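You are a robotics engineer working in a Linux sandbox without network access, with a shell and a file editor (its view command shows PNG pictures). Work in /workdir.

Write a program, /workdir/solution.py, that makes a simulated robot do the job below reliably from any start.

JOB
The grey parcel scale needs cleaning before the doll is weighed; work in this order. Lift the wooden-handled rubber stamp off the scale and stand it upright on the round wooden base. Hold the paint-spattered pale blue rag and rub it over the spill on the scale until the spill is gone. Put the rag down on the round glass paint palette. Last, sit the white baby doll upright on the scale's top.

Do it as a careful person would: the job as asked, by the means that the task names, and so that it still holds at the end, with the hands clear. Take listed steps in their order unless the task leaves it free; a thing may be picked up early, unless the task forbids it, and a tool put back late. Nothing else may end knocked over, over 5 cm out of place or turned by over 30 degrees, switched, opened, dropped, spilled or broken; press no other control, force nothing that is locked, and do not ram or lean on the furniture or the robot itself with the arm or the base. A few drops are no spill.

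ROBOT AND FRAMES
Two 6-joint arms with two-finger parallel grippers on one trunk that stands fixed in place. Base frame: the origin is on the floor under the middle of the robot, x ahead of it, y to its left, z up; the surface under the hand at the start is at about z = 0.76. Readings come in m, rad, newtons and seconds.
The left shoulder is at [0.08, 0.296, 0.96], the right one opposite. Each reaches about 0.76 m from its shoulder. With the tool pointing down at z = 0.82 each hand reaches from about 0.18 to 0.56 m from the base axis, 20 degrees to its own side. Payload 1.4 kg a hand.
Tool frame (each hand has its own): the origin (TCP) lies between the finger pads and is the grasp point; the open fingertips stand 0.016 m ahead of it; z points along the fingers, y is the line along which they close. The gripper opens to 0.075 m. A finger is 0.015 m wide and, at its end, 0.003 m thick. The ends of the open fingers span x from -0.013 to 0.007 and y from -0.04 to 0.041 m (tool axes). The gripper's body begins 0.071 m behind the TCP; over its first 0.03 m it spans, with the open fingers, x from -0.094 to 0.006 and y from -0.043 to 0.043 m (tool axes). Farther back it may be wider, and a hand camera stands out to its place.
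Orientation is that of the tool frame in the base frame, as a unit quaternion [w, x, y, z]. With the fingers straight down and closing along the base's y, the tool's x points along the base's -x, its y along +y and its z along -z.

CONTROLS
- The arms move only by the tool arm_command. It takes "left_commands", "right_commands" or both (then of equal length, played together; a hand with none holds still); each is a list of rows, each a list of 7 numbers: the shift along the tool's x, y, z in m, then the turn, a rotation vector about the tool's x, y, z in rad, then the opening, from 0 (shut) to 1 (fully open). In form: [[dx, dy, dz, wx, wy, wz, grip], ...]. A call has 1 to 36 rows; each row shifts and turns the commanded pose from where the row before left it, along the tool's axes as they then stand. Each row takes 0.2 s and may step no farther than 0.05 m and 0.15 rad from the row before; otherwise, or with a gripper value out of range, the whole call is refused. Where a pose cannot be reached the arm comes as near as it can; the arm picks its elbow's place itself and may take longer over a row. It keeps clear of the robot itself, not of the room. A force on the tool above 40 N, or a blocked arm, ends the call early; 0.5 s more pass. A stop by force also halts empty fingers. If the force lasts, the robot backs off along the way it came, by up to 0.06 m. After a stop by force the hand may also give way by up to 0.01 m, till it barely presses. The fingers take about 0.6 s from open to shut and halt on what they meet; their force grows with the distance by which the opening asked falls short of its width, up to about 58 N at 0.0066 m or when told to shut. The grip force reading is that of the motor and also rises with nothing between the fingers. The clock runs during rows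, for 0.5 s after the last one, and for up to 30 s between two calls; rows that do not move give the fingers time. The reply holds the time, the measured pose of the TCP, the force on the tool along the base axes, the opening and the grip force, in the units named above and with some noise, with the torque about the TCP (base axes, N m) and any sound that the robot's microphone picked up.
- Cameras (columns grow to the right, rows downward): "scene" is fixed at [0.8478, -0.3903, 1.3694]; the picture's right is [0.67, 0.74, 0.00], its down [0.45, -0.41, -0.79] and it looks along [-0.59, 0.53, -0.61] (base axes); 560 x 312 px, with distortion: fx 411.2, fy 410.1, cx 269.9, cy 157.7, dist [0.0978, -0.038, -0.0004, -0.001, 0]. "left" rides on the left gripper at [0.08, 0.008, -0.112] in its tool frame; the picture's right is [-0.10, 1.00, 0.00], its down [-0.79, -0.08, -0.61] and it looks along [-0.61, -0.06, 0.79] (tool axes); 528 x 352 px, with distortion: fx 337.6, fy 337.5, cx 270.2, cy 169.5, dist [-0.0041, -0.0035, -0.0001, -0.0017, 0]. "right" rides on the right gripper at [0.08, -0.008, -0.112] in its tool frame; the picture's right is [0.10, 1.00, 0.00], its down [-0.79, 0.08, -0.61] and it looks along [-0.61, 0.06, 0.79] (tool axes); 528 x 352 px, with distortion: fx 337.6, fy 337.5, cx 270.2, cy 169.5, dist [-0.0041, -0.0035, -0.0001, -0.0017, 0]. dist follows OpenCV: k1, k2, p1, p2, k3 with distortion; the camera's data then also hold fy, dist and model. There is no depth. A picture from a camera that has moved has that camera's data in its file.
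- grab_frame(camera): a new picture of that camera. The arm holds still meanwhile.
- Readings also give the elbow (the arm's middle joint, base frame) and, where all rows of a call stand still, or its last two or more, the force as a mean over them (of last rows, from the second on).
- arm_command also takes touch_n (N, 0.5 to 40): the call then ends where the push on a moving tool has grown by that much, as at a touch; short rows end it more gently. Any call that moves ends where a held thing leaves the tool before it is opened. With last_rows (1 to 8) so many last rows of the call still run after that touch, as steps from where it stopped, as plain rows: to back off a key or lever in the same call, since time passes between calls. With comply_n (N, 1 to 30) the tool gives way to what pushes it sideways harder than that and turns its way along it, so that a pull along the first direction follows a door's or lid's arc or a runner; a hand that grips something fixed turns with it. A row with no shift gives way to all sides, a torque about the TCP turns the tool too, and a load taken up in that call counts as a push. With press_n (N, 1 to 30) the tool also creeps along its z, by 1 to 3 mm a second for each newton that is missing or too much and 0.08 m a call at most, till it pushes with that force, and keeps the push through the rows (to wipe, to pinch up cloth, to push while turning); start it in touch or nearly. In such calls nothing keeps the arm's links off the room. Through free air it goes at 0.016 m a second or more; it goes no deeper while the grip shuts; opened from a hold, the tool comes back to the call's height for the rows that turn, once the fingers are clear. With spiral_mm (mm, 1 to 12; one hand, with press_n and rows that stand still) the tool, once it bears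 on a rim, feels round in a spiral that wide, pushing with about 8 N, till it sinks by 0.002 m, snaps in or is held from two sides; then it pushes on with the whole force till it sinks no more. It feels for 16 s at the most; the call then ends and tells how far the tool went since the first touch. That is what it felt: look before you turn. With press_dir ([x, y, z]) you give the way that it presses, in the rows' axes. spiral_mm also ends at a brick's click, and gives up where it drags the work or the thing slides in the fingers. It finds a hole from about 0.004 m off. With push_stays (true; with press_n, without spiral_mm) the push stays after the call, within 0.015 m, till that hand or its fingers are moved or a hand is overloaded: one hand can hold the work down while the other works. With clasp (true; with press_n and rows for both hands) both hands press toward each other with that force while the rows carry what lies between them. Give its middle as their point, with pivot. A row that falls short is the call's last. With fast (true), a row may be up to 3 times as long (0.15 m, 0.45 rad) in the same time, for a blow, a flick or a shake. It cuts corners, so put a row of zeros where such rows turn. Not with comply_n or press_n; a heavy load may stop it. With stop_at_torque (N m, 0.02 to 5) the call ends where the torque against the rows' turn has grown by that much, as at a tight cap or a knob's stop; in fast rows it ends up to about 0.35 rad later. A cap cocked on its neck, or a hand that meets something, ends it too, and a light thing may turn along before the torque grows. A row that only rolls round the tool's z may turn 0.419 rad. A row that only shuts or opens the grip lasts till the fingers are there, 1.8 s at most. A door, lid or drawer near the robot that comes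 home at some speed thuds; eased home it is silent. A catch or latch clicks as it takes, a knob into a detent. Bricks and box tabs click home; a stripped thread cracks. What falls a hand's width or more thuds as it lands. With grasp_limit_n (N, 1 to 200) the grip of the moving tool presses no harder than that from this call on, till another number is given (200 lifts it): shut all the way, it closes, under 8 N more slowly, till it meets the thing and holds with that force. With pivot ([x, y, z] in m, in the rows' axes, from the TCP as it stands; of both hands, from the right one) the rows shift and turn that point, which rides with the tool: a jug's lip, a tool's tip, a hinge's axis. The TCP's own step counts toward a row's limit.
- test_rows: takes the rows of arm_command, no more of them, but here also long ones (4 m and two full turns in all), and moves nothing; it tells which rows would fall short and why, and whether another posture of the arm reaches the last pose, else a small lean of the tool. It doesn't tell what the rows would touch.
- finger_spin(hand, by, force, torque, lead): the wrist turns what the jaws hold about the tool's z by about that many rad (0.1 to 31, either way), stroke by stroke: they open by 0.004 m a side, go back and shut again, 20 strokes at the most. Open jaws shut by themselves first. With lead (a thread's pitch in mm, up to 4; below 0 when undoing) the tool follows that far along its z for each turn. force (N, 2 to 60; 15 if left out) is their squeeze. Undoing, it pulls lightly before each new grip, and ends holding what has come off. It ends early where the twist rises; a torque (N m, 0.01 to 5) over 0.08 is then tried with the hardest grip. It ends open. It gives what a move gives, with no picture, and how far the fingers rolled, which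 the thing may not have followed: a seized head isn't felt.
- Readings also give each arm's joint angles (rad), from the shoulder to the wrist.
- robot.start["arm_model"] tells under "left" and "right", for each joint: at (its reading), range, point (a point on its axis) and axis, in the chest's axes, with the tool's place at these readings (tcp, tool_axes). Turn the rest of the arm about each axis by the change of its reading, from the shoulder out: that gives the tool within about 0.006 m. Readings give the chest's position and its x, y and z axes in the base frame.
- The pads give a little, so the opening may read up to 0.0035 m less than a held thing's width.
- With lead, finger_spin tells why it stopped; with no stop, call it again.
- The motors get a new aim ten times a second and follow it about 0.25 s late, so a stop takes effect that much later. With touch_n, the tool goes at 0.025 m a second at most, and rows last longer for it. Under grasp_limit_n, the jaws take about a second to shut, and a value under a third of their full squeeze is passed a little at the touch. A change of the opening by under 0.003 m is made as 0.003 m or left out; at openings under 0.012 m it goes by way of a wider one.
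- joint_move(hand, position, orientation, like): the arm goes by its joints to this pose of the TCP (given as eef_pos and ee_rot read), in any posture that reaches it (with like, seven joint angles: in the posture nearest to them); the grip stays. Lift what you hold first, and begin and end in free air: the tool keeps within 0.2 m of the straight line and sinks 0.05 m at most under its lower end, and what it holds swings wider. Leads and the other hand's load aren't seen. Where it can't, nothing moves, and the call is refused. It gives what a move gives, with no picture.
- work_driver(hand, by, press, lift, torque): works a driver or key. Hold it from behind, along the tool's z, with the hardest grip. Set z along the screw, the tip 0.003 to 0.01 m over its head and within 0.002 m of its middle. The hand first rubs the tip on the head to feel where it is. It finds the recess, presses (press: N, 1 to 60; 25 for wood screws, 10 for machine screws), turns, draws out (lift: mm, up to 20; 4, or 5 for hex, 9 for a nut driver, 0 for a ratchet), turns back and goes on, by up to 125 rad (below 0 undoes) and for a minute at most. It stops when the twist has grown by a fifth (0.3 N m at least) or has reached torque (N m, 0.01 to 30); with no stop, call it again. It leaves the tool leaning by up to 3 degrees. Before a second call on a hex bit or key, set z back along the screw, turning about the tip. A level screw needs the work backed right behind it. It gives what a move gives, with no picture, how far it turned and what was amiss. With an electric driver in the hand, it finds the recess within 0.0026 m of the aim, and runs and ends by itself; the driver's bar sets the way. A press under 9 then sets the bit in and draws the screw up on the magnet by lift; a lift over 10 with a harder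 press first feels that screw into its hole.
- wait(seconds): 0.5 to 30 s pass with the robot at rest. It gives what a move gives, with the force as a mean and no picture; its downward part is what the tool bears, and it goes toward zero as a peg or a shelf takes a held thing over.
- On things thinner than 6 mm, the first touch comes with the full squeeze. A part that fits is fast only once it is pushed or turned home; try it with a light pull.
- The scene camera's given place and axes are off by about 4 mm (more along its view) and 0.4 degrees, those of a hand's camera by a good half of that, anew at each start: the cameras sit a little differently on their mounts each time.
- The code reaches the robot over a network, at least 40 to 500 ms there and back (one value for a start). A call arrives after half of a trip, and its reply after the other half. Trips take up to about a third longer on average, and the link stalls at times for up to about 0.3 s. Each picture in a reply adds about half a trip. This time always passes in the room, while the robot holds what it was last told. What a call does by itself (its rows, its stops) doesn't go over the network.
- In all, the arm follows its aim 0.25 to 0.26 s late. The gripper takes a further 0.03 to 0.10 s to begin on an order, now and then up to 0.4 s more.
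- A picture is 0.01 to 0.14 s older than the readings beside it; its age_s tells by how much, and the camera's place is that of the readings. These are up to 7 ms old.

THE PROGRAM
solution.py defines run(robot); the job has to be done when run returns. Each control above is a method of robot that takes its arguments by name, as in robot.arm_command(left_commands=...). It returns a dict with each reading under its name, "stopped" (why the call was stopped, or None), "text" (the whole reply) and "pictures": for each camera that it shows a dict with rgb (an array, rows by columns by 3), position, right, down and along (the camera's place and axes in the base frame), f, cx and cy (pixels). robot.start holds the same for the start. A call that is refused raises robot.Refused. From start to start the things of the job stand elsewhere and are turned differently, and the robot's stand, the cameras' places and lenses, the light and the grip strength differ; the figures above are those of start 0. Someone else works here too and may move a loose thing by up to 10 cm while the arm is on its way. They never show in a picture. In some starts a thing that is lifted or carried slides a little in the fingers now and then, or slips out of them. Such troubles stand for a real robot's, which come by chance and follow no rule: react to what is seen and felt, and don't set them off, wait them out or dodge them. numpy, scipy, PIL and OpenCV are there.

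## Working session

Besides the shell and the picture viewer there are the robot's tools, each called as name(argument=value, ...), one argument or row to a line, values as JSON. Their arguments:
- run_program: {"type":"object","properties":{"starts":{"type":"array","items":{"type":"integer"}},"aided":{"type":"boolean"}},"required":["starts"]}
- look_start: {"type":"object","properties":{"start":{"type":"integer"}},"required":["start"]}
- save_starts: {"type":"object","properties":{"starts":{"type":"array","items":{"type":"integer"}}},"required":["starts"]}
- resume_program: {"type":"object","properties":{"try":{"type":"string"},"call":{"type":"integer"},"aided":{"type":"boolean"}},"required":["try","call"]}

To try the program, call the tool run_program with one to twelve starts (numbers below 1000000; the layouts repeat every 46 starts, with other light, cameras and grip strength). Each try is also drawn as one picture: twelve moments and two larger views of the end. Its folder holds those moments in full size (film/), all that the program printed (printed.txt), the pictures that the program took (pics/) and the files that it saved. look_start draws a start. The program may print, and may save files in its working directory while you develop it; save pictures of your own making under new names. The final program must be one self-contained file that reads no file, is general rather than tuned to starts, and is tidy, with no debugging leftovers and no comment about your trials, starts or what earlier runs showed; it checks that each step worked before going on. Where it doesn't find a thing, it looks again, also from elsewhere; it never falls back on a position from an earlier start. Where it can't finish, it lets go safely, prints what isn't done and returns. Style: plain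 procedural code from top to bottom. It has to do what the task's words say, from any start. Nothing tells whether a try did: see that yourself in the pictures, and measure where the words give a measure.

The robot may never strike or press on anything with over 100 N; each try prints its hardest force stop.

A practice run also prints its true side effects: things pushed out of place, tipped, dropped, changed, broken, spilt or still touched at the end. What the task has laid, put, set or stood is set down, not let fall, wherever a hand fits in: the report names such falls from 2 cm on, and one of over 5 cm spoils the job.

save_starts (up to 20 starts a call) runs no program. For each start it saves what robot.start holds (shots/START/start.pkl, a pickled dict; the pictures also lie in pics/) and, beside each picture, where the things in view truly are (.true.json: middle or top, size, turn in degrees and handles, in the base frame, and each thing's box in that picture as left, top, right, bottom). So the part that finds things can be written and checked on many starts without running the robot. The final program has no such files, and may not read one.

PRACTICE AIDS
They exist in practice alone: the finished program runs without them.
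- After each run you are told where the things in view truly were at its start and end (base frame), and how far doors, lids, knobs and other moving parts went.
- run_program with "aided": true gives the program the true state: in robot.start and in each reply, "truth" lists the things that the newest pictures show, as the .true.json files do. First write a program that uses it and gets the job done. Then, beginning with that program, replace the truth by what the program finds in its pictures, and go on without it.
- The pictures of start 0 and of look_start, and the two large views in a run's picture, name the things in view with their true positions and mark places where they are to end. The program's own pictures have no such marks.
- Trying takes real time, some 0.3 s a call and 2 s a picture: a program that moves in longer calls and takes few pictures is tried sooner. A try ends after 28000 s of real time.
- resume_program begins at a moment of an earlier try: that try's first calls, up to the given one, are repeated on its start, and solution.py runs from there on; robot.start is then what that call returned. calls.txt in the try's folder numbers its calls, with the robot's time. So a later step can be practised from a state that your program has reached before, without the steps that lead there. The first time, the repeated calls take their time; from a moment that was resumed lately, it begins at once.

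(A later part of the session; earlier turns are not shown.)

run_program(
  starts=[1,14],
  aided=true,
)

```text
start 1: the program ran to its end; ended at 225 s after 184 calls; force stops 0; side effects: none; picture: runs/010_start1/film.png
truly, at the start (base frame, m): rubber stamp middle [0.347, 0.186, 0.817], turned -154.0 degrees; display base top [0.509, -0.013, 0.771], turned 155.0 degrees; paint rag middle [0.253, 0.408, 0.761], its own corners [[0.143, 0.501, 0.761], [0.158, 0.304, 0.761], [0.356, 0.318, 0.761], [0.341, 0.515, 0.761]], 100% lying open; glass lid palette middle [0.486, 0.399, 0.768], turned 27.0 degrees; baby doll middle [0.287, -0.097, 0.795], turned 143.0 degrees; parcel scale pan top [0.298, 0.17, 0.778], turned -90.0 degrees; doll head middle [0.286, -0.099, 0.86], turned to 0.0 degrees (shut 0.0, open 90.0); doll right arm middle [0.248, -0.091, 0.805], turned to -0.0 degrees (shut 0.0, open 60.0); doll left arm middle [0.304, -0.133, 0.805], turned to -0.0 degrees (shut 0.0, open 60.0); doll right leg middle [0.248, -0.106, 0.771], turned to 0.0 degrees (shut 0.0, open 80.0); doll left leg middle [0.289, -0.137, 0.771], turned to -0.0 degrees (shut 0.0, open 80.0); parcel scale middle [0.28, 0.17, 0.769], turned -90.0 degrees; display base middle [0.509, -0.013, 0.766], turned 155.0 degrees; moss bag middle [0.529, 0.14, 0.77]; silicone finger cap middle [0.448, 0.557, 0.767], turned 161.0 degrees; silicone finger cap middle [0.5, 0.573, 0.767], turned -137.0 degrees
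truly, at the end (base frame, m): rubber stamp middle [0.511, -0.021, 0.811], turned 178.0 degrees; display base top [0.509, -0.013, 0.771], turned 155.0 degrees; paint rag middle [0.464, 0.394, 0.787], its own corners [[0.435, 0.417, 0.781], [0.455, 0.363, 0.774], [0.49, 0.404, 0.776], [0.512, 0.421, 0.775]], 25% lying open; glass lid palette middle [0.486, 0.399, 0.768], turned 27.0 degrees; baby doll middle [0.3, 0.154, 0.813], turned -159.0 degrees; parcel scale pan top [0.298, 0.17, 0.778], turned -90.0 degrees; doll head middle [0.301, 0.152, 0.878], turned to -36.5 degrees (shut 0.0, open 90.0); silicone finger cap middle [0.448, 0.557, 0.767], turned 161.0 degrees; parcel scale middle [0.28, 0.17, 0.769], turned -90.0 degrees; doll left arm middle [0.339, 0.149, 0.823], turned to -0.0 degrees (shut 0.0, open 60.0); silicone finger cap middle [0.5, 0.573, 0.767], turned -137.0 degrees; doll left leg middle [0.335, 0.134, 0.789], turned to 0.0 degrees (shut 0.0, open 80.0); doll right leg middle [0.287, 0.116, 0.789], turned to 0.0 degrees (shut 0.0, open 80.0); parcel scale tare button middle [0.194, 0.115, 0.779], slid to -0.0 (shut 0.0, open 0.002); silicone finger cap middle [0.53, 0.651, 0.767], turned -161.0 degrees
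truly, parts that move: doll head turns from 0 (shut) to 90 (open) degrees: 0 at the start, -36.5 to 0 on the way, -36.5 at the end; doll right arm turns from 0 (shut) to 60 (open) degrees: -0 at the start, -0 to -0 on the way, -0 at the end; doll left arm turns from 0 (shut) to 60 (open) degrees: -0 at the start, -0 to -0 on the way, -0 at the end; doll right leg turns from 0 (shut) to 80 (open) degrees: 0 at the start, 0 to 0 on the way, 0 at the end; doll left leg turns from 0 (shut) to 80 (open) degrees: -0 at the start, -0 to -0 on the way, 0 at the end; parcel scale tare button slides from 0 (shut) to 2 (open) mm: -0 at the start, -0 to -0 on the way, -0 at the end; glue gun trigger turns from 0 (shut) to 17 (open) degrees: -0 at the start, -0 to -0 on the way, -0 at the end; glue gun stand turns from 70 (shut) to 0 (open) degrees: 0 at the start, 0 to 0 on the way, 0 at the end
Done: find the things
Done: stand the stamp on the wooden base
Done: wipe the spill off the scale
Done: put the rag on the palette
Done: sit the doll on the scale

start 14: the program ran to its end; ended at 239 s after 196 calls; force stops 0; side effects: none; picture: runs/010_start14/film.png
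truly, at the start (base frame, m): rubber stamp middle [0.335, 0.109, 0.817], turned -86.0 degrees; display base top [0.545, -0.071, 0.771], turned -89.0 degrees; paint rag middle [0.253, 0.358, 0.761], its own corners [[0.143, 0.451, 0.761], [0.158, 0.254, 0.761], [0.356, 0.268, 0.761], [0.341, 0.465, 0.761]], 100% lying open; glass lid palette middle [0.467, 0.365, 0.768], turned 172.0 degrees; baby doll middle [0.211, -0.113, 0.795], turned -75.0 degrees; parcel scale pan top [0.298, 0.12, 0.778], turned -90.0 degrees; doll head middle [0.213, -0.113, 0.86], turned to -0.0 degrees (shut 0.0, open 90.0); doll left arm middle [0.22, -0.075, 0.805], turned to -0.0 degrees (shut 0.0, open 60.0); doll left leg middle [0.235, -0.081, 0.771], turned to -0.0 degrees (shut 0.0, open 80.0); doll right arm middle [0.237, -0.142, 0.805], turned to -0.0 degrees (shut 0.0, open 60.0); parcel scale middle [0.28, 0.12, 0.769], turned -90.0 degrees; doll right leg middle [0.248, -0.13, 0.771], turned to -0.0 degrees (shut 0.0, open 80.0); silicone finger cap middle [0.448, 0.507, 0.767], turned 161.0 degrees; silicone finger cap middle [0.5, 0.523, 0.767], turned -137.0 degrees; moss bag middle [0.529, 0.09, 0.77]; display base middle [0.545, -0.071, 0.766], turned -89.0 degrees
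truly, at the end (base frame, m): paint rag middle [0.443, 0.358, 0.786], its own corners [[0.378, 0.38, 0.764], [0.452, 0.318, 0.774], [0.487, 0.353, 0.776], [0.471, 0.404, 0.776]], 30% lying open; glass lid palette middle [0.467, 0.365, 0.768], turned 172.0 degrees; baby doll middle [0.309, 0.105, 0.813], turned -66.0 degrees; parcel scale pan top [0.298, 0.12, 0.778], turned -90.0 degrees; silicone finger cap middle [0.448, 0.507, 0.767], turned 161.0 degrees; doll left arm middle [0.312, 0.144, 0.823], turned to -0.0 degrees (shut 0.0, open 60.0); doll head middle [0.311, 0.106, 0.878], turned to -0.0 degrees (shut 0.0, open 90.0); silicone finger cap middle [0.5, 0.523, 0.767], turned -137.0 degrees; doll left leg middle [0.327, 0.141, 0.789], turned to 0.0 degrees (shut 0.0, open 80.0); parcel scale middle [0.28, 0.12, 0.769], turned -90.0 degrees; doll right arm middle [0.34, 0.081, 0.823], turned to -0.0 degrees (shut 0.0, open 60.0); silicone finger cap middle [0.53, 0.601, 0.767], turned -161.0 degrees; doll right leg middle [0.348, 0.095, 0.789], turned to 0.0 degrees (shut 0.0, open 80.0); parcel scale tare button middle [0.194, 0.065, 0.779], slid to -0.0 (shut 0.0, open 0.002); glue gun trigger middle [0.563, 0.649, 0.777], turned to -0.0 degrees (shut 0.0, open 17.0)
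truly, parts that move: doll head turns from 0 (shut) to 90 (open) degrees: -0 at the start, -0 to -0 on the way, -0 at the end; doll left arm turns from 0 (shut) to 60 (open) degrees: -0 at the start, -0 to -0 on the way, -0 at the end; doll left leg turns from 0 (shut) to 80 (open) degrees: -0 at the start, -0 to -0 on the way, 0 at the end; doll right arm turns from 0 (shut) to 60 (open) degrees: -0 at the start, -0 to -0 on the way, -0 at the end; doll right leg turns from 0 (shut) to 80 (open) degrees: -0 at the start, -0 to -0 on the way, 0 at the end; glue gun trigger turns from 0 (shut) to 17 (open) degrees: -0 at the start, -0 to -0 on the way, -0 at the end; parcel scale tare button slides from 0 (shut) to 2 (open) mm: -0 at the start, -0 to -0 on the way, -0 at the end; glue gun stand turns from 70 (shut) to 0 (open) degrees: 0 at the start, 0 to 0 on the way, 0 at the end
Done: find the things
Done: stand the stamp on the wooden base
Done: wipe the spill off the scale
Done: put the rag on the palette
Done: sit the doll on the scale
```

```bash
cd /workdir; ls; ls dev; cat dev/build.sh; wc -l dev/[abcdz]_*.py; cat dev/a_head.py dev/b_motion.py
```

```text
__pycache__
dev
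pics
runs
shots
solution.py
start0
a_head.py
b_motion.py
bias.pkl
build.sh
c_vision.py
clean.py
d_job.py
data.py
feat.pkl
geo.py
gt.pkl
gt.py
gtall.py
kin.py
lib0.py
m1.png
m2.png
mont.py
off.py
p1_motion.py
p2_vision.py
p3_aided.py
q1_motion.py
show.py
stats.py
t_cal.py
t_det.py
t_feat.py
t_over.py
t_size.py
t_spill.py
v_ball.py
z_log.py
#!/bin/bash
cd /workdir/dev
cat a_head.py b_motion.py c_vision.py d_job.py > clean.py
if [ "$1" = clean ]; then cp clean.py ../solution.py; else
(cat clean.py; echo; echo "WRAP='calibrate find grasp plan_carry carry_over set_down stands_on stand_on take_rag look_past_rag inspect_scale rub lay_rag has_moved feel_down pinch raise_fallen'.split()"; cat z_log.py; [ -n "$1" ] && cat $1) > ../solution.py; fi
python -m py_compile ../solution.py && wc -l clean.py
   55 dev/a_head.py
  234 dev/b_motion.py
  337 dev/c_vision.py
  376 dev/d_job.py
   73 dev/z_log.py
 1075 total
"""Clean the parcel scale and sit the doll on it.

Order of work: stamp from the scale to the wooden base, wipe the spill with the rag,
rag to the palette, doll onto the scale.  Lengths are in metres, in the base frame.
A thing's place is (x, y, z, yaw): that of its top, or of the stamp's knob or the doll's head.
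"""
import functools

import cv2
import numpy as np
from scipy.optimize import least_squares
from scipy.spatial.transform import Rotation

UP = np.array([0.0, 0.0, 1.0])
HANDS = ("left", "right")

# The flat things.
TABLE = 0.76
TOPS = {"scale": TABLE + 0.018, "base": TABLE + 0.012, "palette": TABLE + 0.013, "rag": TABLE + 0.002}
RADII = {"scale": 0.085, "base": 0.049, "palette": 0.085, "rag": 0.099}
SYMMETRY = {"scale": 2 * np.pi, "rag": np.pi / 2}
SCALE_HALF = np.array([0.110, 0.085])
PAN = np.array([0.018, 0.0, 0.0])                     # middle of the weighing top, in the scale's axes
DISPLAY, BUTTON = (-0.085, 0.0), (-0.086, -0.054)

# The tall things are held by a ball: the stamp's knob, the doll's head.
BALLS = {"stamp": 0.0155, "doll": 0.0285}
OVALS = {"stamp": (0.0155, 0.0155, 0.0155), "doll": (0.030, 0.0268, 0.029)}
STANDS = {"stamp": 0.061, "doll": 0.100}              # the ball's middle over the thing's foot
NECKS = {"stamp": 0.2, "doll": 0.35}                  # radii under that middle where the neck begins
# What hangs under the TCP when a thing is held, as rings: (radius, height).
LOADS = {"stamp": [(0.015, 0.012), (0.035, -0.04), (0.035, -0.061)],
         "doll": [(0.028, 0.015), (0.065, -0.04), (0.075, -0.1)],
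         "rag": [(0.03, 0.0), (0.045, -0.06), (0.045, -0.125)]}

# Vision.
CELL = 0.003                                          # of top views
FAINT_EDGE = 0.01
TRUST = {"scale": 60, "base": 8, "palette": 8, "rag": 2, "stamp": 12, "doll": 5}   # weight of an outline
GOOD = {"scale": 0.7, "base": 0.82, "palette": 0.75, "rag": 0.55, "stamp": 0.92, "doll": 0.72}

# The robot.
TRAVEL_HEIGHT = 0.945                                 # the whole hand is higher than the doll here
WRIST = np.array([-0.044, 0.0, -0.240])               # the wrist's pitch joint, in tool axes
REACH = 0.497                                         # from shoulder to wrist, short of a stretched arm
LEANS = np.radians([0, 8, 16, 22, 28, 34, 40, 46, 52, 58, -10, -20])

robot = None
now = {}        # newest readings
grip = {}       # opening last asked of each hand
held = {}       # what each hand holds
pivot = {}      # each arm's upright first axis
bias = {}       # each calibrated hand's true axes in its read axes, and its true height over the read one
tints = {}      # the table's colour in each camera's pictures
things = {}     # each thing's place when last seen


# ---------------------------------------------------------------- geometry

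def turn(vector):
    return Rotation.from_rotvec(vector).as_matrix()


def flat(vector):
    return np.linalg.norm(np.asarray(vector)[..., :2], axis=-1)


def ramp(value, zero, one):
    return np.clip((value - zero) / (one - zero), 0.0, 1.0)


def at_height(point, z):
    return np.array([point[0], point[1], z])


def heading(angle):
    return np.array([np.cos(angle), np.sin(angle), 0.0])


def attitude(yaw, lean):
    """Tool axes: fingers down, then leaning toward the heading yaw."""
    return turn([0, 0, yaw]) @ turn([0, -lean, 0]) @ np.diag([-1.0, 1.0, -1.0])


def bearing(hand, point):
    """Heading of a point as seen from the arm's first axis."""
    return np.arctan2(point[1] - pivot[hand][1], point[0] - pivot[hand][0])


def polar(hand, distance, angle, z):
    return at_height(pivot[hand] + distance * heading(angle), z)


def on_scale(points):
    """From the scale's axes to the base frame."""
    return things["scale"][:3] + points @ turn([0, 0, things["scale"][3]]).T


def floor(points):
    """Height of the surface under these points."""
    height = np.full(points.shape[:-1], TABLE)
    if "scale" in things:
        local = (points - things["scale"][:3]) @ turn([0, 0, things["scale"][3]])
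        height = np.where((abs(local[..., :2]) < SCALE_HALF).all(-1), TOPS["scale"], height)
    if "base" in things:
        height = np.where(flat(points - things["base"][:3]) < RADII["base"], TOPS["base"], height)
    return height


def load_points(name):
    return np.array([at_height(radius * heading(k * np.pi / 6), z) for radius, z in LOADS[name] for k in range(12)])


# ---------------------------------------------------------------- moving the arms

def read_pose(hand):
    w, x, y, z = now[hand + "_ee_rot"]
    return np.array(now[hand + "_eef_pos"]), Rotation.from_quat([x, y, z, w]).as_matrix()


def pose(hand):
    """The tool's pose, freed of the error that its camera has shown."""
    (point, axes), (spin, lift) = read_pose(hand), bias.get(hand, (np.eye(3), 0.0))
    return point + lift * UP, axes @ spin


def as_read(hand, point, axes):
    spin, lift = bias.get(hand, (np.eye(3), 0.0))
    return point - lift * UP, axes @ spin.T


def path(hand, start, end, step=0.03):
    """Poses from start to end, in an arc round the arm's first axis."""
    (p0, axes0), (p1, axes1) = start, end
    a0, a1 = bearing(hand, p0), bearing(hand, p1)
    r0, r1 = flat(p0 - pivot[hand]), flat(p1 - pivot[hand])
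    twist = Rotation.from_matrix(axes0.T @ turn([0, 0, a0 - a1]) @ axes1).as_rotvec()
    length = np.linalg.norm([r1 - r0, (a1 - a0) * max(r0, r1), p1[2] - p0[2]])
    count = int(max(length / step, (np.linalg.norm(twist) + abs(a1 - a0)) / 0.13)) + 1
    return [(polar(hand, r0 + t * (r1 - r0), a0 + t * (a1 - a0), p0[2] + t * (p1[2] - p0[2])),
             turn([0, 0, t * (a1 - a0)]) @ axes0 @ turn(t * twist)) for t in np.arange(1, count + 1) / count]


def path_through(hand, stops, step=0.03):
    return [p for start, end in zip([pose(hand)] + stops, stops) for p in path(hand, start, end, step)]


def rows_through(hand, poses):
    poses = [as_read(hand, *p) for p in poses]
    rows = []
    for (p0, axes0), (p1, axes1) in zip([read_pose(hand)] + poses, poses):
        spin = Rotation.from_matrix(axes0.T @ axes1).as_rotvec()
        rows.append([float(v) for v in (*axes0.T @ (p1 - p0), *spin, grip[hand])])
    return rows


def fills_grip(hand, name):
    """Whether the shut fingers stand as far apart as they do with this thing between them."""
    opening = now[hand + "_opening"]
    return abs(opening - 2 * BALLS[name]) < 0.4 * BALLS[name] + 0.002 if name in BALLS else opening > 0.001


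def play(hand, rows, **options):
    """Run rows.  Returns whether they ran to their end without anything leaving the fingers."""
    for first in range(0, len(rows), 36):
        now.update(robot.arm_command(**{hand + "_commands": rows[first:first + 36]}, **options))
        stopped = now["stopped"]
        if stopped and hand in held:
            now.update(robot.wait(seconds=1.5))
        if hand in held and not fills_grip(hand, held[hand]):
            name = held.pop(hand)
            things[name] = np.append(at_height(pose(hand)[0], things[name][2]), 0.0)
            return False
        if stopped:
            return False
    return True


def move(hand, point, axes=None, step=0.03, within=None):
    """Move the tool; with `within`, make up for the soft joints till it is that near."""
    goal = (np.array(point[:3]), pose(hand)[1] if axes is None else axes)
    for _ in range(4):
        if not play(hand, rows_through(hand, path_through(hand, [goal], step))):
            return False
        if within is None or not within < np.linalg.norm(pose(hand)[0] - goal[0]) < 0.04:
            break
    return True


def nudge(hand, shift):
    """Shift the commanded pose by a small vector of the base frame."""
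    return play(hand, [[float(v) for v in (*read_pose(hand)[1].T @ shift, 0, 0, 0, grip[hand])]])


def set_grip(hand, opening, **options):
    grip[hand] = opening
    play(hand, [[0, 0, 0, 0, 0, 0, opening]], **options)


def travel(hand, point, axes, within=None):
    """Go to a pose by way of the height at which the hand clears everything."""
    if pose(hand)[0][2] < TRAVEL_HEIGHT - 0.012:
        if not move(hand, at_height(pose(hand)[0], TRAVEL_HEIGHT), within=0.012):
            return False
    if point[2] < TRAVEL_HEIGHT - 0.012 and not move(hand, at_height(point, TRAVEL_HEIGHT), axes, step=0.04):
        return False
    return move(hand, point, axes, step=0.04, within=within)


def park(hand):
    """Take the hand up and out to its own side."""
    side = 0.7 * np.sign(pivot[hand][1])
    point = polar(hand, 0.22, side, TRAVEL_HEIGHT if hand in held else 0.98)
    return np.linalg.norm(pose(hand)[0] - point) < 0.03 or travel(hand, point, attitude(side, 0.0))


def feel_down(hand, lowest, force=6.0):
    """Lower the tool in small steps till it stands still and presses with `force`.

    Friction in the joints shows both as force and as short stalls, so both signs are needed.
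    Returns whether the tool met something above `lowest`."""
    if not nudge(hand, -0.01 * UP):
        return False
    heights = [pose(hand)[0][2]]
    while heights[-1] > lowest and nudge(hand, -0.003 * UP):
        heights.append(pose(hand)[0][2])
        stalled = np.sum(np.array(heights) < heights[-1] + 0.0025) - 1
        push = now[hand + "_wrist_force"][2]
        if stalled >= force / 1.2 or (stalled >= 2 and push > force) or push > force + 8:
            return True
    return False


# ---------------------------------------------------------------- choosing how to hold the hand

def hand_points():
    """Points on the outside of the open gripper and its camera, in tool axes."""
    points = [(x, y, z) for x in (-0.094, -0.044, 0.006) for y in (-0.05, 0, 0.05) for z in (-0.071, -0.1)]
    points += [(x, y, z) for x in (0.06, 0.1) for y in (-0.03, 0, 0.03) for z in (-0.095, -0.135)]
    points += [(0.03, 0, -0.12), (-0.01, 0, -0.17), (0.0, 0, -0.24)]
    for side in (-1, 1):
        points += [(0, side * 0.04, 0.016), (0, side * 0.046, -0.015),
                   (0, side * 0.063, -0.05), (-0.05, side * 0.05, -0.035)]
    return np.array(points)


def clearance(poses, name, loaded=False):
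    """Least room between the hand, at work on one thing, and the other tall things."""
    points = np.vstack([p + hand_points() @ axes.T for p, axes in poses]
                       + [p + load_points(name) for p, _ in poses if loaded])
    gaps = [1.0]
    for other in BALLS.keys() & things.keys() - {name}:
        ball, radius, foot = things[other][:3], BALLS[other], LOADS[other][-1][0]
        for wide, top in ((radius + 0.004, radius + 0.003), (foot, -0.03)):
            gaps.append(np.maximum(flat(points - ball) - wide, points[:, 2] - ball[2] - top).min())
    return min(gaps)


def in_reach(hand, poses):
    """Whether the wrist stays near enough to the shoulder."""
    wrists = np.array([p + axes @ WRIST - pivot[hand] for p, axes in (as_read(hand, *p) for p in poses)])
    return np.hypot(flat(wrists) - 0.02, wrists[:, 2]).max() < REACH


def feasible(hand, poses):
    """Whether the arm, coming from above, gets to these poses."""
    angle = bearing(hand, poses[0][0])
    entry = (polar(hand, 0.3, angle, TRAVEL_HEIGHT), attitude(angle, 0.2))
    return in_reach(hand, poses) and "short" not in robot.test_rows(
        **{hand + "_commands": rows_through(hand, [entry] + poses)})["text"]


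def choose_yaw(hand, name, lean, points, back=0.0):
    """Tool axes with this lean that suit these points and a spot `back` behind the first, or None."""
    for twist in (0, 0.3, -0.3, 0.6, -0.6):
        axes = attitude(bearing(hand, points[0]) + twist, lean)
        poses = [(point, axes) for point in [points[0] - back * axes[:, 2], *points]]
        if clearance(poses, name) > 0.015 and feasible(hand, poses):
            return axes
    return None


def choose_axes(hand, name, points):
    """The most upright tool axes that suit these points, or None."""
    for lean in LEANS:
        axes = choose_yaw(hand, name, lean, points)
        if axes is not None:
            return axes
    return None
```

```bash
cd /workdir; cat dev/c_vision.py
```

```text
# ---------------------------------------------------------------- pictures

def project(view, points):
    local = (points - view["eye"]) @ view["axes"]
    return local[..., :2] / np.maximum(local[..., 2:], 0.02) * view["focal"] + view["centre"]


def sample(image, pixels):
    """Image values at these pixels; zero outside the picture."""
    rows = pixels.reshape(-1, pixels.shape[-2], 2).astype(np.float32)
    values = [cv2.remap(image, rows[first:first + 30000], None, cv2.INTER_LINEAR)
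              for first in range(0, len(rows), 30000)]
    return np.concatenate(values).reshape(pixels.shape[:-1] + image.shape[2:])


def grid(middle, half, step):
    """Points of a level square round `middle`; x grows with the first index, y with the second."""
    offsets = np.arange(-round(half / step), round(half / step) + 1) * step
    return np.asarray(middle)[:3] + np.stack(np.meshgrid(offsets, offsets, [0.0], indexing="ij"), -1)[:, :, 0]


def tilted(view, tilt):
    """The view with its camera tipped about the TCP, by angles about the picture's level axes."""
    right = at_height(view["axes"][:, 0], 0.0)
    spin = turn((tilt[0] * right + tilt[1] * np.cross(UP, right)) / np.linalg.norm(right))
    return {**view, "axes": spin @ view["axes"], "eye": view["tcp"] + spin @ (view["eye"] - view["tcp"]),
            "tipped": spin @ view["tipped"]}


def hide(view, points):
    """Mark what lies behind the hull of these points as not in sight."""
    hull = cv2.convexHull(np.clip(project(view, points), -3000, 3000).astype(np.int32))
    cv2.fillConvexPoly(view["clear"], hull, 0.0)
    cv2.polylines(view["clear"], [hull], True, 0.0, 16)


def hide_gripper(view, hand):
    point, axes = pose(hand)
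    gap = now[hand + "_opening"] / 2
    finger = np.array([(0.007, 0, 0.014), (0.007, 0.003, 0.014), (0.007, 0.007, -0.012), (0.007, 0.025, -0.05),
                       (0.007, 0.025, -0.07), (-0.012, 0, 0.012), (-0.08, 0, -0.07), (0.007, 0, -0.07)])
    for side in (-1, 1):
        hide(view, point + (finger + (0, gap, 0)) * (1, side, 1) @ axes.T)
    body = np.array([(x, y, -0.068) for x in (-0.094, 0.007) for y in (-0.08, 0.08)])
    hide(view, point + body @ axes.T)
    if hand in held:
        hide(view, point + load_points(held[hand]))


def look(camera):
    """Take a picture.  Its colours become (light, warmth, green) in logs, the table's being zero."""
    picture = robot.grab_frame(camera=camera)["pictures"][camera]
    focal, centre = np.array([picture["f"], picture.get("fy", picture["f"])]), np.array([picture["cx"], picture["cy"]])
    lens = np.array([[focal[0], 0, centre[0]], [0, focal[1], centre[1]], [0, 0, 1]]), np.array(picture.get("dist", [0.0] * 5))
    rgb = cv2.undistort(picture["rgb"].astype(np.float32), *lens)
    inside = cv2.undistort(np.ones(rgb.shape[:2], np.float32), *lens) > 0.99
    left, _, right = np.linalg.svd(np.array([picture["right"], picture["down"], picture["along"]]).T)
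    view = {"axes": left @ right, "eye": np.array(picture["position"]), "focal": focal, "centre": centre,
            "clear": inside.astype(np.float32), "tcp": np.array(picture["position"]), "tipped": np.eye(3),
            "hand": None}
    if camera in HANDS:
        (read_point, read_axes), (point, axes) = read_pose(camera), pose(camera)
        spin = axes @ read_axes.T
        view.update(axes=spin @ view["axes"], eye=point + spin @ (view["eye"] - read_point), tcp=point, hand=camera)
        hide_gripper(view, camera)
    logs = np.log(cv2.GaussianBlur(rgb, (0, 0), 0.8) + 3.0)
    colour = logs @ np.array([[1 / 3, 1, -0.5], [1 / 3, 0, 1], [1 / 3, -1, -0.5]], np.float32)
    tints.setdefault(camera, []).append(table_colour(colour[view["clear"] > 0]))
    view["colour"] = colour - np.float32([tints[camera][-1][0], *np.median(tints[camera], axis=0)[1:]])
    return view


def table_colour(colours):
    """The commonest colour among the lighter ones."""
    colours = colours[::7]
    middle = np.median(colours[colours[:, 0] > np.median(colours[:, 0])], axis=0)
    for _ in range(5):
        weights = np.exp(-0.5 * (((colours - middle) / (0.25, 0.06, 0.06)) ** 2).sum(1)) + 1e-12
        middle = np.average(colours, axis=0, weights=weights)
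    return middle


def slopes(colour, blur):
    smooth = cv2.GaussianBlur(colour, (0, 0), blur)
    return cv2.Sobel(smooth, -1, 1, 0) * (blur / 8), cv2.Sobel(smooth, -1, 0, 1) * (blur / 8)


def edges(colour, clear, blur):
    """Edge field: its length is near 1 on a clear edge, its angle twice that of the edge's normal."""
    across, down = slopes(colour, blur)
    around = np.ones((2 * round(1.2 * blur) + 1,) * 2)
    steepest = cv2.dilate((across ** 2 + down ** 2).sum(2), around)
    weight = (cv2.erode(clear, around) > 0.9) / (steepest + FAINT_EDGE ** 2)
    field = np.dstack([(across ** 2 - down ** 2).sum(2), 2 * (across * down).sum(2)]) * weight[..., None]
    return (field - 0.7 * cv2.GaussianBlur(field, (0, 0), 4 * blur)).astype(np.float32)


def doubled(directions):
    """Unit vectors at twice the angle of these."""
    a, b = directions[..., 0], directions[..., 1]
    return np.stack([a * a - b * b, 2 * a * b], -1) / (a * a + b * b + 1e-12)[..., None]


def likeness(name, colour):
    """How well colours suit a thing, from 0 to 1."""
    light, warmth, green = np.moveaxis(colour, -1, 0)
    if name == "doll":
        return ramp(abs(warmth + 0.07), 0.13, 0.06) * ramp(abs(green), 0.08, 0.04) * ramp(light, -2.0, -1.4)
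    wood = ramp(warmth, 0.2, 0.4) * ramp(abs(green - 0.07), 0.35, 0.2) * ramp(light, -3.2, -2.6)
    if name in ("stamp", "base"):
        return wood
    if name == "scale":
        return np.maximum(wood, ramp(warmth, -0.01, -0.05) * ramp(light, -1.1, -0.7))
    return np.maximum(ramp(warmth, -0.03, -0.09) * ramp(light, -1.1, -0.7), ramp(abs(green), 0.15, 0.3))


# ---------------------------------------------------------------- finding things in a picture

def rounded_outline(half_x, half_y, corner, step, middle=(0.0, 0.0)):
    """Points round a level rectangle with round corners, and their outward normals."""
    points, normals = [], []
    for quarter, (depth, width) in enumerate([(half_x, half_y), (half_y, half_x)] * 2):
        spin, inner = turn([0, 0, quarter * np.pi / 2]), np.array([depth - corner, width - corner, 0])
        sides, bends = round(2 * inner[1] / step), round(corner * np.pi / 2 / step)
        for k in range(sides):
            points.append(spin @ (depth, inner[1] * ((2 * k + 1) / sides - 1), 0))
            normals.append(spin[:, 0])
        for k in range(bends):
            normal = heading((k + 0.5) / bends * np.pi / 2)
            points.append(spin @ (inner + corner * normal))
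            normals.append(spin @ normal)
    return np.stack([np.array(points) + (*middle, 0), np.array(normals)])


OUTLINES = {
    "scale": np.hstack([rounded_outline(*SCALE_HALF, 0.018, 0.008),
                        rounded_outline(0.012, 0.030, 0.0, 0.006, DISPLAY),
                        rounded_outline(0.009, 0.009, 0.009, 0.005, BUTTON)]),
    "base": rounded_outline(*[RADII["base"]] * 3, 0.006),
    "palette": rounded_outline(*[RADII["palette"]] * 3, 0.008),
    "rag": rounded_outline(*[RADII["rag"]] * 2, 0.0, 0.008),
}


def ball_outline(name, middles, eye, yaw=None):
    """Points round the visible rim of knobs or heads, their outward normals, and which are free of the neck."""
    rays = middles - eye
    distance = np.linalg.norm(rays, axis=-1, keepdims=True)
    first = np.cross(rays, UP) + (1e-6, 0, 0)
    first /= np.linalg.norm(first, axis=-1, keepdims=True)
    angles = np.linspace(0, 2 * np.pi, 40, endpoint=False)[:, None]
    normals = np.cos(angles) * first[..., None, :] + np.sin(angles) * np.cross(rays / distance, first)[..., None, :]
    long, wide, high = OVALS[name]
    shape = np.diag([long * wide, long * wide, high ** 2]) if yaw is None else (
        turn([0, 0, yaw]) @ np.diag([long ** 2, wide ** 2, high ** 2]) @ turn([0, 0, -yaw]))
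    reach = normals @ shape / np.sqrt((normals @ shape * normals).sum(-1, keepdims=True))
    nearness = 1 / np.sqrt(np.maximum(1 - (high / distance) ** 2, 0.1))
    return middles[..., None, :] + reach * nearness[..., None], normals, normals[..., 2] > -NECKS[name]


def outline(name, place, eye):
    if name in BALLS:
        return ball_outline(name, place[:3], eye, place[3])
    points, normals = OUTLINES[name] @ turn([0, 0, place[3]]).T
    if name == "base" and eye is not None:      # on the near side, the outline is that of its foot
        points = points - np.outer(1 + normals @ at_height(eye - place[:3], 0) / flat(eye - place[:3]), 0.006 * UP)
    return points + place[:3], normals, np.ones(len(points), bool)


def peaks(scores, count, apart):
    """Indices of the highest scores that are some cells apart."""
    scores, found = scores.copy(), []
    for _ in range(count):
        row, column = np.unravel_index(scores.argmax(), scores.shape)
        found.append((row, column))
        cv2.circle(scores, (int(column), int(row)), apart, -1.0, -1)
    return found


@functools.cache
def template(name, yaw):
    """A flat thing from above, in cells: two layers for its outline and one for its colour."""
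    points, normals, _ = outline(name, np.array([0, 0, 0, yaw]), None)
    margin = int(flat(OUTLINES[name][0]).max() / CELL) + 6
    layers = np.zeros((2 * margin + 1, 2 * margin + 1, 3), np.float32)
    cells = np.round(points[:, 1::-1] / CELL).astype(np.int32) + margin
    layers[cells[:, 1], cells[:, 0], :2] = doubled(normals[:, 1::-1]) / len(points)
    inside = cv2.fillConvexPoly(np.zeros(layers.shape[:2]), cv2.convexHull(cells), 1.0)
    around = cv2.dilate(inside, cv2.getStructuringElement(cv2.MORPH_ELLIPSE, (11, 11))) - inside
    layers[..., 2] = 0.6 * inside / inside.sum() - 0.3 * around / around.sum()
    return layers


def flat_guesses(view, name, middle, half):
    """Scores and places (x, y, z, yaw) where a top view looks most like a flat thing."""
    margin = len(template(name, 0.0)) // 2
    cells = grid(at_height(middle, TOPS[name]), half + margin * CELL, CELL)
    pixels = project(view, cells)
    colour, clear = sample(cv2.blur(view["colour"], (3, 3)), pixels), sample(view["clear"], pixels)
    layers = np.dstack([1.5 * cv2.GaussianBlur(edges(colour, clear, 0.8), (0, 0), 0.9),
                        (likeness(name, colour) - 0.5) * clear]).astype(np.float32)
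    yaws = np.arange(0, SYMMETRY.get(name, 0.01), 0.08)
    scores = np.array([cv2.matchTemplate(layers, template(name, yaw), cv2.TM_CCORR) for yaw in yaws])
    best, turns, cells = scores.max(0), scores.argmax(0), cells[margin:-margin, margin:-margin]
    return [(best[at], np.append(cells[at], yaws[turns[at]])) for at in peaks(best, 3, margin // 2)]


def ball_guesses(view, name, middle, half):
    """Scores and places where the picture looks most like a knob or a head."""
    level = grid(at_height(middle, STANDS[name]), half, BALLS[name] / 7)
    level += floor(level)[..., None] * UP
    suits = likeness(name, view["colour"]) * view["clear"]
    guesses = []
    for lift in (-0.008, 0.0, 0.008) if view["hand"] else (0.0,):
        cells = level + lift * UP
        middles = project(view, cells)
        likely = sample(cv2.blur(suits, (15, 15)), middles) > 0.25
        if not likely.any():
            continue
        points, _, free = ball_outline(name, cells[likely], view["eye"])
        pixels = project(view, points)
        outward = pixels - middles[likely][:, None]
        field = edges(view["colour"], view["clear"], max(1.0, np.percentile(flat(outward), 75) / 14))
        evidence = (sample(field, pixels) * doubled(outward)).sum(-1)
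        scores = np.zeros(likely.shape)
        scores[likely] = (evidence * free).sum(-1) / free.sum(-1) * sample(suits, pixels - 0.3 * outward).mean(-1)
        guesses += [(scores[at], np.append(cells[at], 0.0)) for at in peaks(scores, 3, 7)]
    return guesses


def rim(view, name, place):
    """A thing's outline in the picture: pixels, their normals, and which of them count."""
    points, normals, free = outline(name, place, view["eye"])
    along = np.cross(normals, points - view["eye"] if name in BALLS else UP)
    pixels = project(view, points)
    tangents = project(view, points + 1e-3 * along) - pixels
    return pixels, tangents[:, ::-1] * (1, -1) / (flat(tangents)[:, None] + 1e-12), free


def leeway(view, name, place):
    """How many pixels a first guess of the outline may be off."""
    return 0.25 * BALLS.get(name, 0.028) * view["focal"][0] / np.linalg.norm(place[:3] - view["eye"])


def fit_outline(view, name, place, tilt=(0.0, 0.0), loose=0.002):
    """Pull a thing's outline onto the picture's edges, while the camera may tip by about `loose`.

    Returns the thing's place and the camera's tilt."""
    state = np.array([*place, *tilt])
    usual = np.array([place[2], place[3], 0, 0])
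    spread = np.array([0.005 + 0.2 * loose, 1.0, loose, loose])
    smooth = cv2.GaussianBlur(view["colour"], (0, 0), 0.8)
    span, steps = leeway(view, name, place), np.linspace(-1, 1, 41)
    for reach in (span, 0.6 * span, 0.35 * span, 0.25 * span):
        pixels, normals, free = rim(tilted(view, state[4:]), name, state[:4])
        lines = pixels[:, None] + max(reach, 2.0) * steps[:, None] * normals[:, None]
        change = sample(smooth, lines + normals[:, None]) - sample(smooth, lines - normals[:, None])
        pull = np.linalg.norm(change, axis=-1) * (1 - 0.5 * steps ** 2)
        targets = lines[np.arange(len(lines)), pull.argmax(1)]
        weights = ramp(pull.max(1), 0.0, 0.06) * free * (sample(view["clear"], lines).min(1) > 0.9)
        weights *= np.sqrt(TRUST[name] / len(weights))

        def misses(state):
            pixels = rim(tilted(view, state[4:]), name, state[:4])[0]
            off = ((pixels - targets) * normals).sum(1) / (0.4 + 0.08 * span)
            return np.append(weights * off / (1 + off ** 2) ** 0.25, (state[2:] - usual) / spread)

        state = least_squares(misses, state, x_scale=0.01, max_nfev=8).x
    return state[:4], state[4:]


def rating(view, name, place):
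    """From 0 to 1: how well the outline lies on edges and encloses the thing's colours."""
    pixels, normals, free = rim(view, name, place)
    seen = free & (sample(view["clear"], pixels) > 0.9)
    if seen.sum() < 0.25 * free.sum():
        return 0.0
    blur = max(1.0, leeway(view, name, place) / 5)
    sharp = (sample(edges(view["colour"], view["clear"], blur), pixels) * doubled(normals)).sum(-1)
    lines = pixels + np.multiply.outer((-0.7 * blur, 0, 0.7 * blur), normals)
    across, down = (sample(slope, lines) for slope in slopes(view["colour"], blur))
    square = ((across * normals[:, :1] + down * normals[:, 1:]) ** 2).sum(-1)
    askew = ((across * normals[:, 1:] - down * normals[:, :1]) ** 2).sum(-1)
    aligned = (square / (square + 4 * askew + 0.36 * FAINT_EDGE ** 2)).max(0)
    middle = project(view, place[:3])
    within = middle + np.multiply.outer((0.3, 0.6, 0.85), pixels - middle)
    clear = sample(view["clear"], within)
    filling = (likeness(name, sample(view["colour"], within)) * clear).sum() / (clear.sum() + 1)
    return (0.83 * (aligned - 0.4) + 0.8 * sharp)[seen].sum() / (seen.sum() + 0.05 * free.sum()) * ramp(filling, 0, 0.7)


def overlaps(name, place):
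    """Whether a flat thing at this place would lie on one that is surer to be told."""
    order = list(RADII)
    return name in RADII and any(flat(place - things[other]) < 0.75 * (RADII[name] + RADII[other])
                                 for other in order[:order.index(name)] if other in things)


def spot(view, name, half=0.13, middle=None):
    """Look for a thing in a picture, round `middle` or else round its last place, and note where it is.

    A camera that isn't calibrated yet may be tipped by several degrees; the view is put right."""
    last = things[name] if middle is None else None
    middle = last if middle is None else middle
    unsure = view["hand"] is not None and view["hand"] not in bias
    guesses = [(score, place, (pitch, 0.0)) for pitch in (np.radians([-6, -3, 0, 3, 6]) if unsure else [0.0])
               for score, place in (ball_guesses if name in BALLS else flat_guesses)(
                   tilted(view, (pitch, 0.0)), name, middle, half) if not overlaps(name, place)]
    if last is not None and name in BALLS:
        guesses += [(score, place, (0.0, 0.0)) for score, place in ball_guesses(view, name, last, 0.012)[::3]]
    best, result = GOOD[name], None
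    expected = lambda place: 0.0 if last is None else ramp(flat(place - last), 0.04, 0.02)
    for score, place, tilt in sorted(guesses, key=lambda g: -g[0] - 0.15 * expected(g[1]))[:5]:
        place, tilt = fit_outline(view, name, place, tilt, 0.08 if unsure else 0.01 if name == "scale" else 0.002)
        merit = rating(tilted(view, tilt), name, place) + 0.5 * score + 0.2 * expected(place)
        if merit > best:
            best, result = merit, (place, tilt)
    if result is None:
        return False
    things[name] = result[0]
    view.update(tilted(view, result[1]))
    return True


def stains(view):
    """Points of the scale's top, in its own axes, that this picture shows stained."""
    cells = grid(PAN, 0.078, 0.0015)
    pixels = project(view, on_scale(cells))
    colour = sample(cv2.GaussianBlur(view["colour"], (0, 0), 1.0), pixels)
    seen = (sample(view["clear"], pixels) > 0.9) & (abs(cells[..., 1]) < 0.074)
    if not seen.any():
        return cells[seen]
    clean = np.percentile(colour[seen], 35, axis=0)
    over = colour - clean
    return cells[seen & (over[..., 1] > 0.07 + 0.3 * ramp(over[..., 0], 0.1, 0.4))]
```

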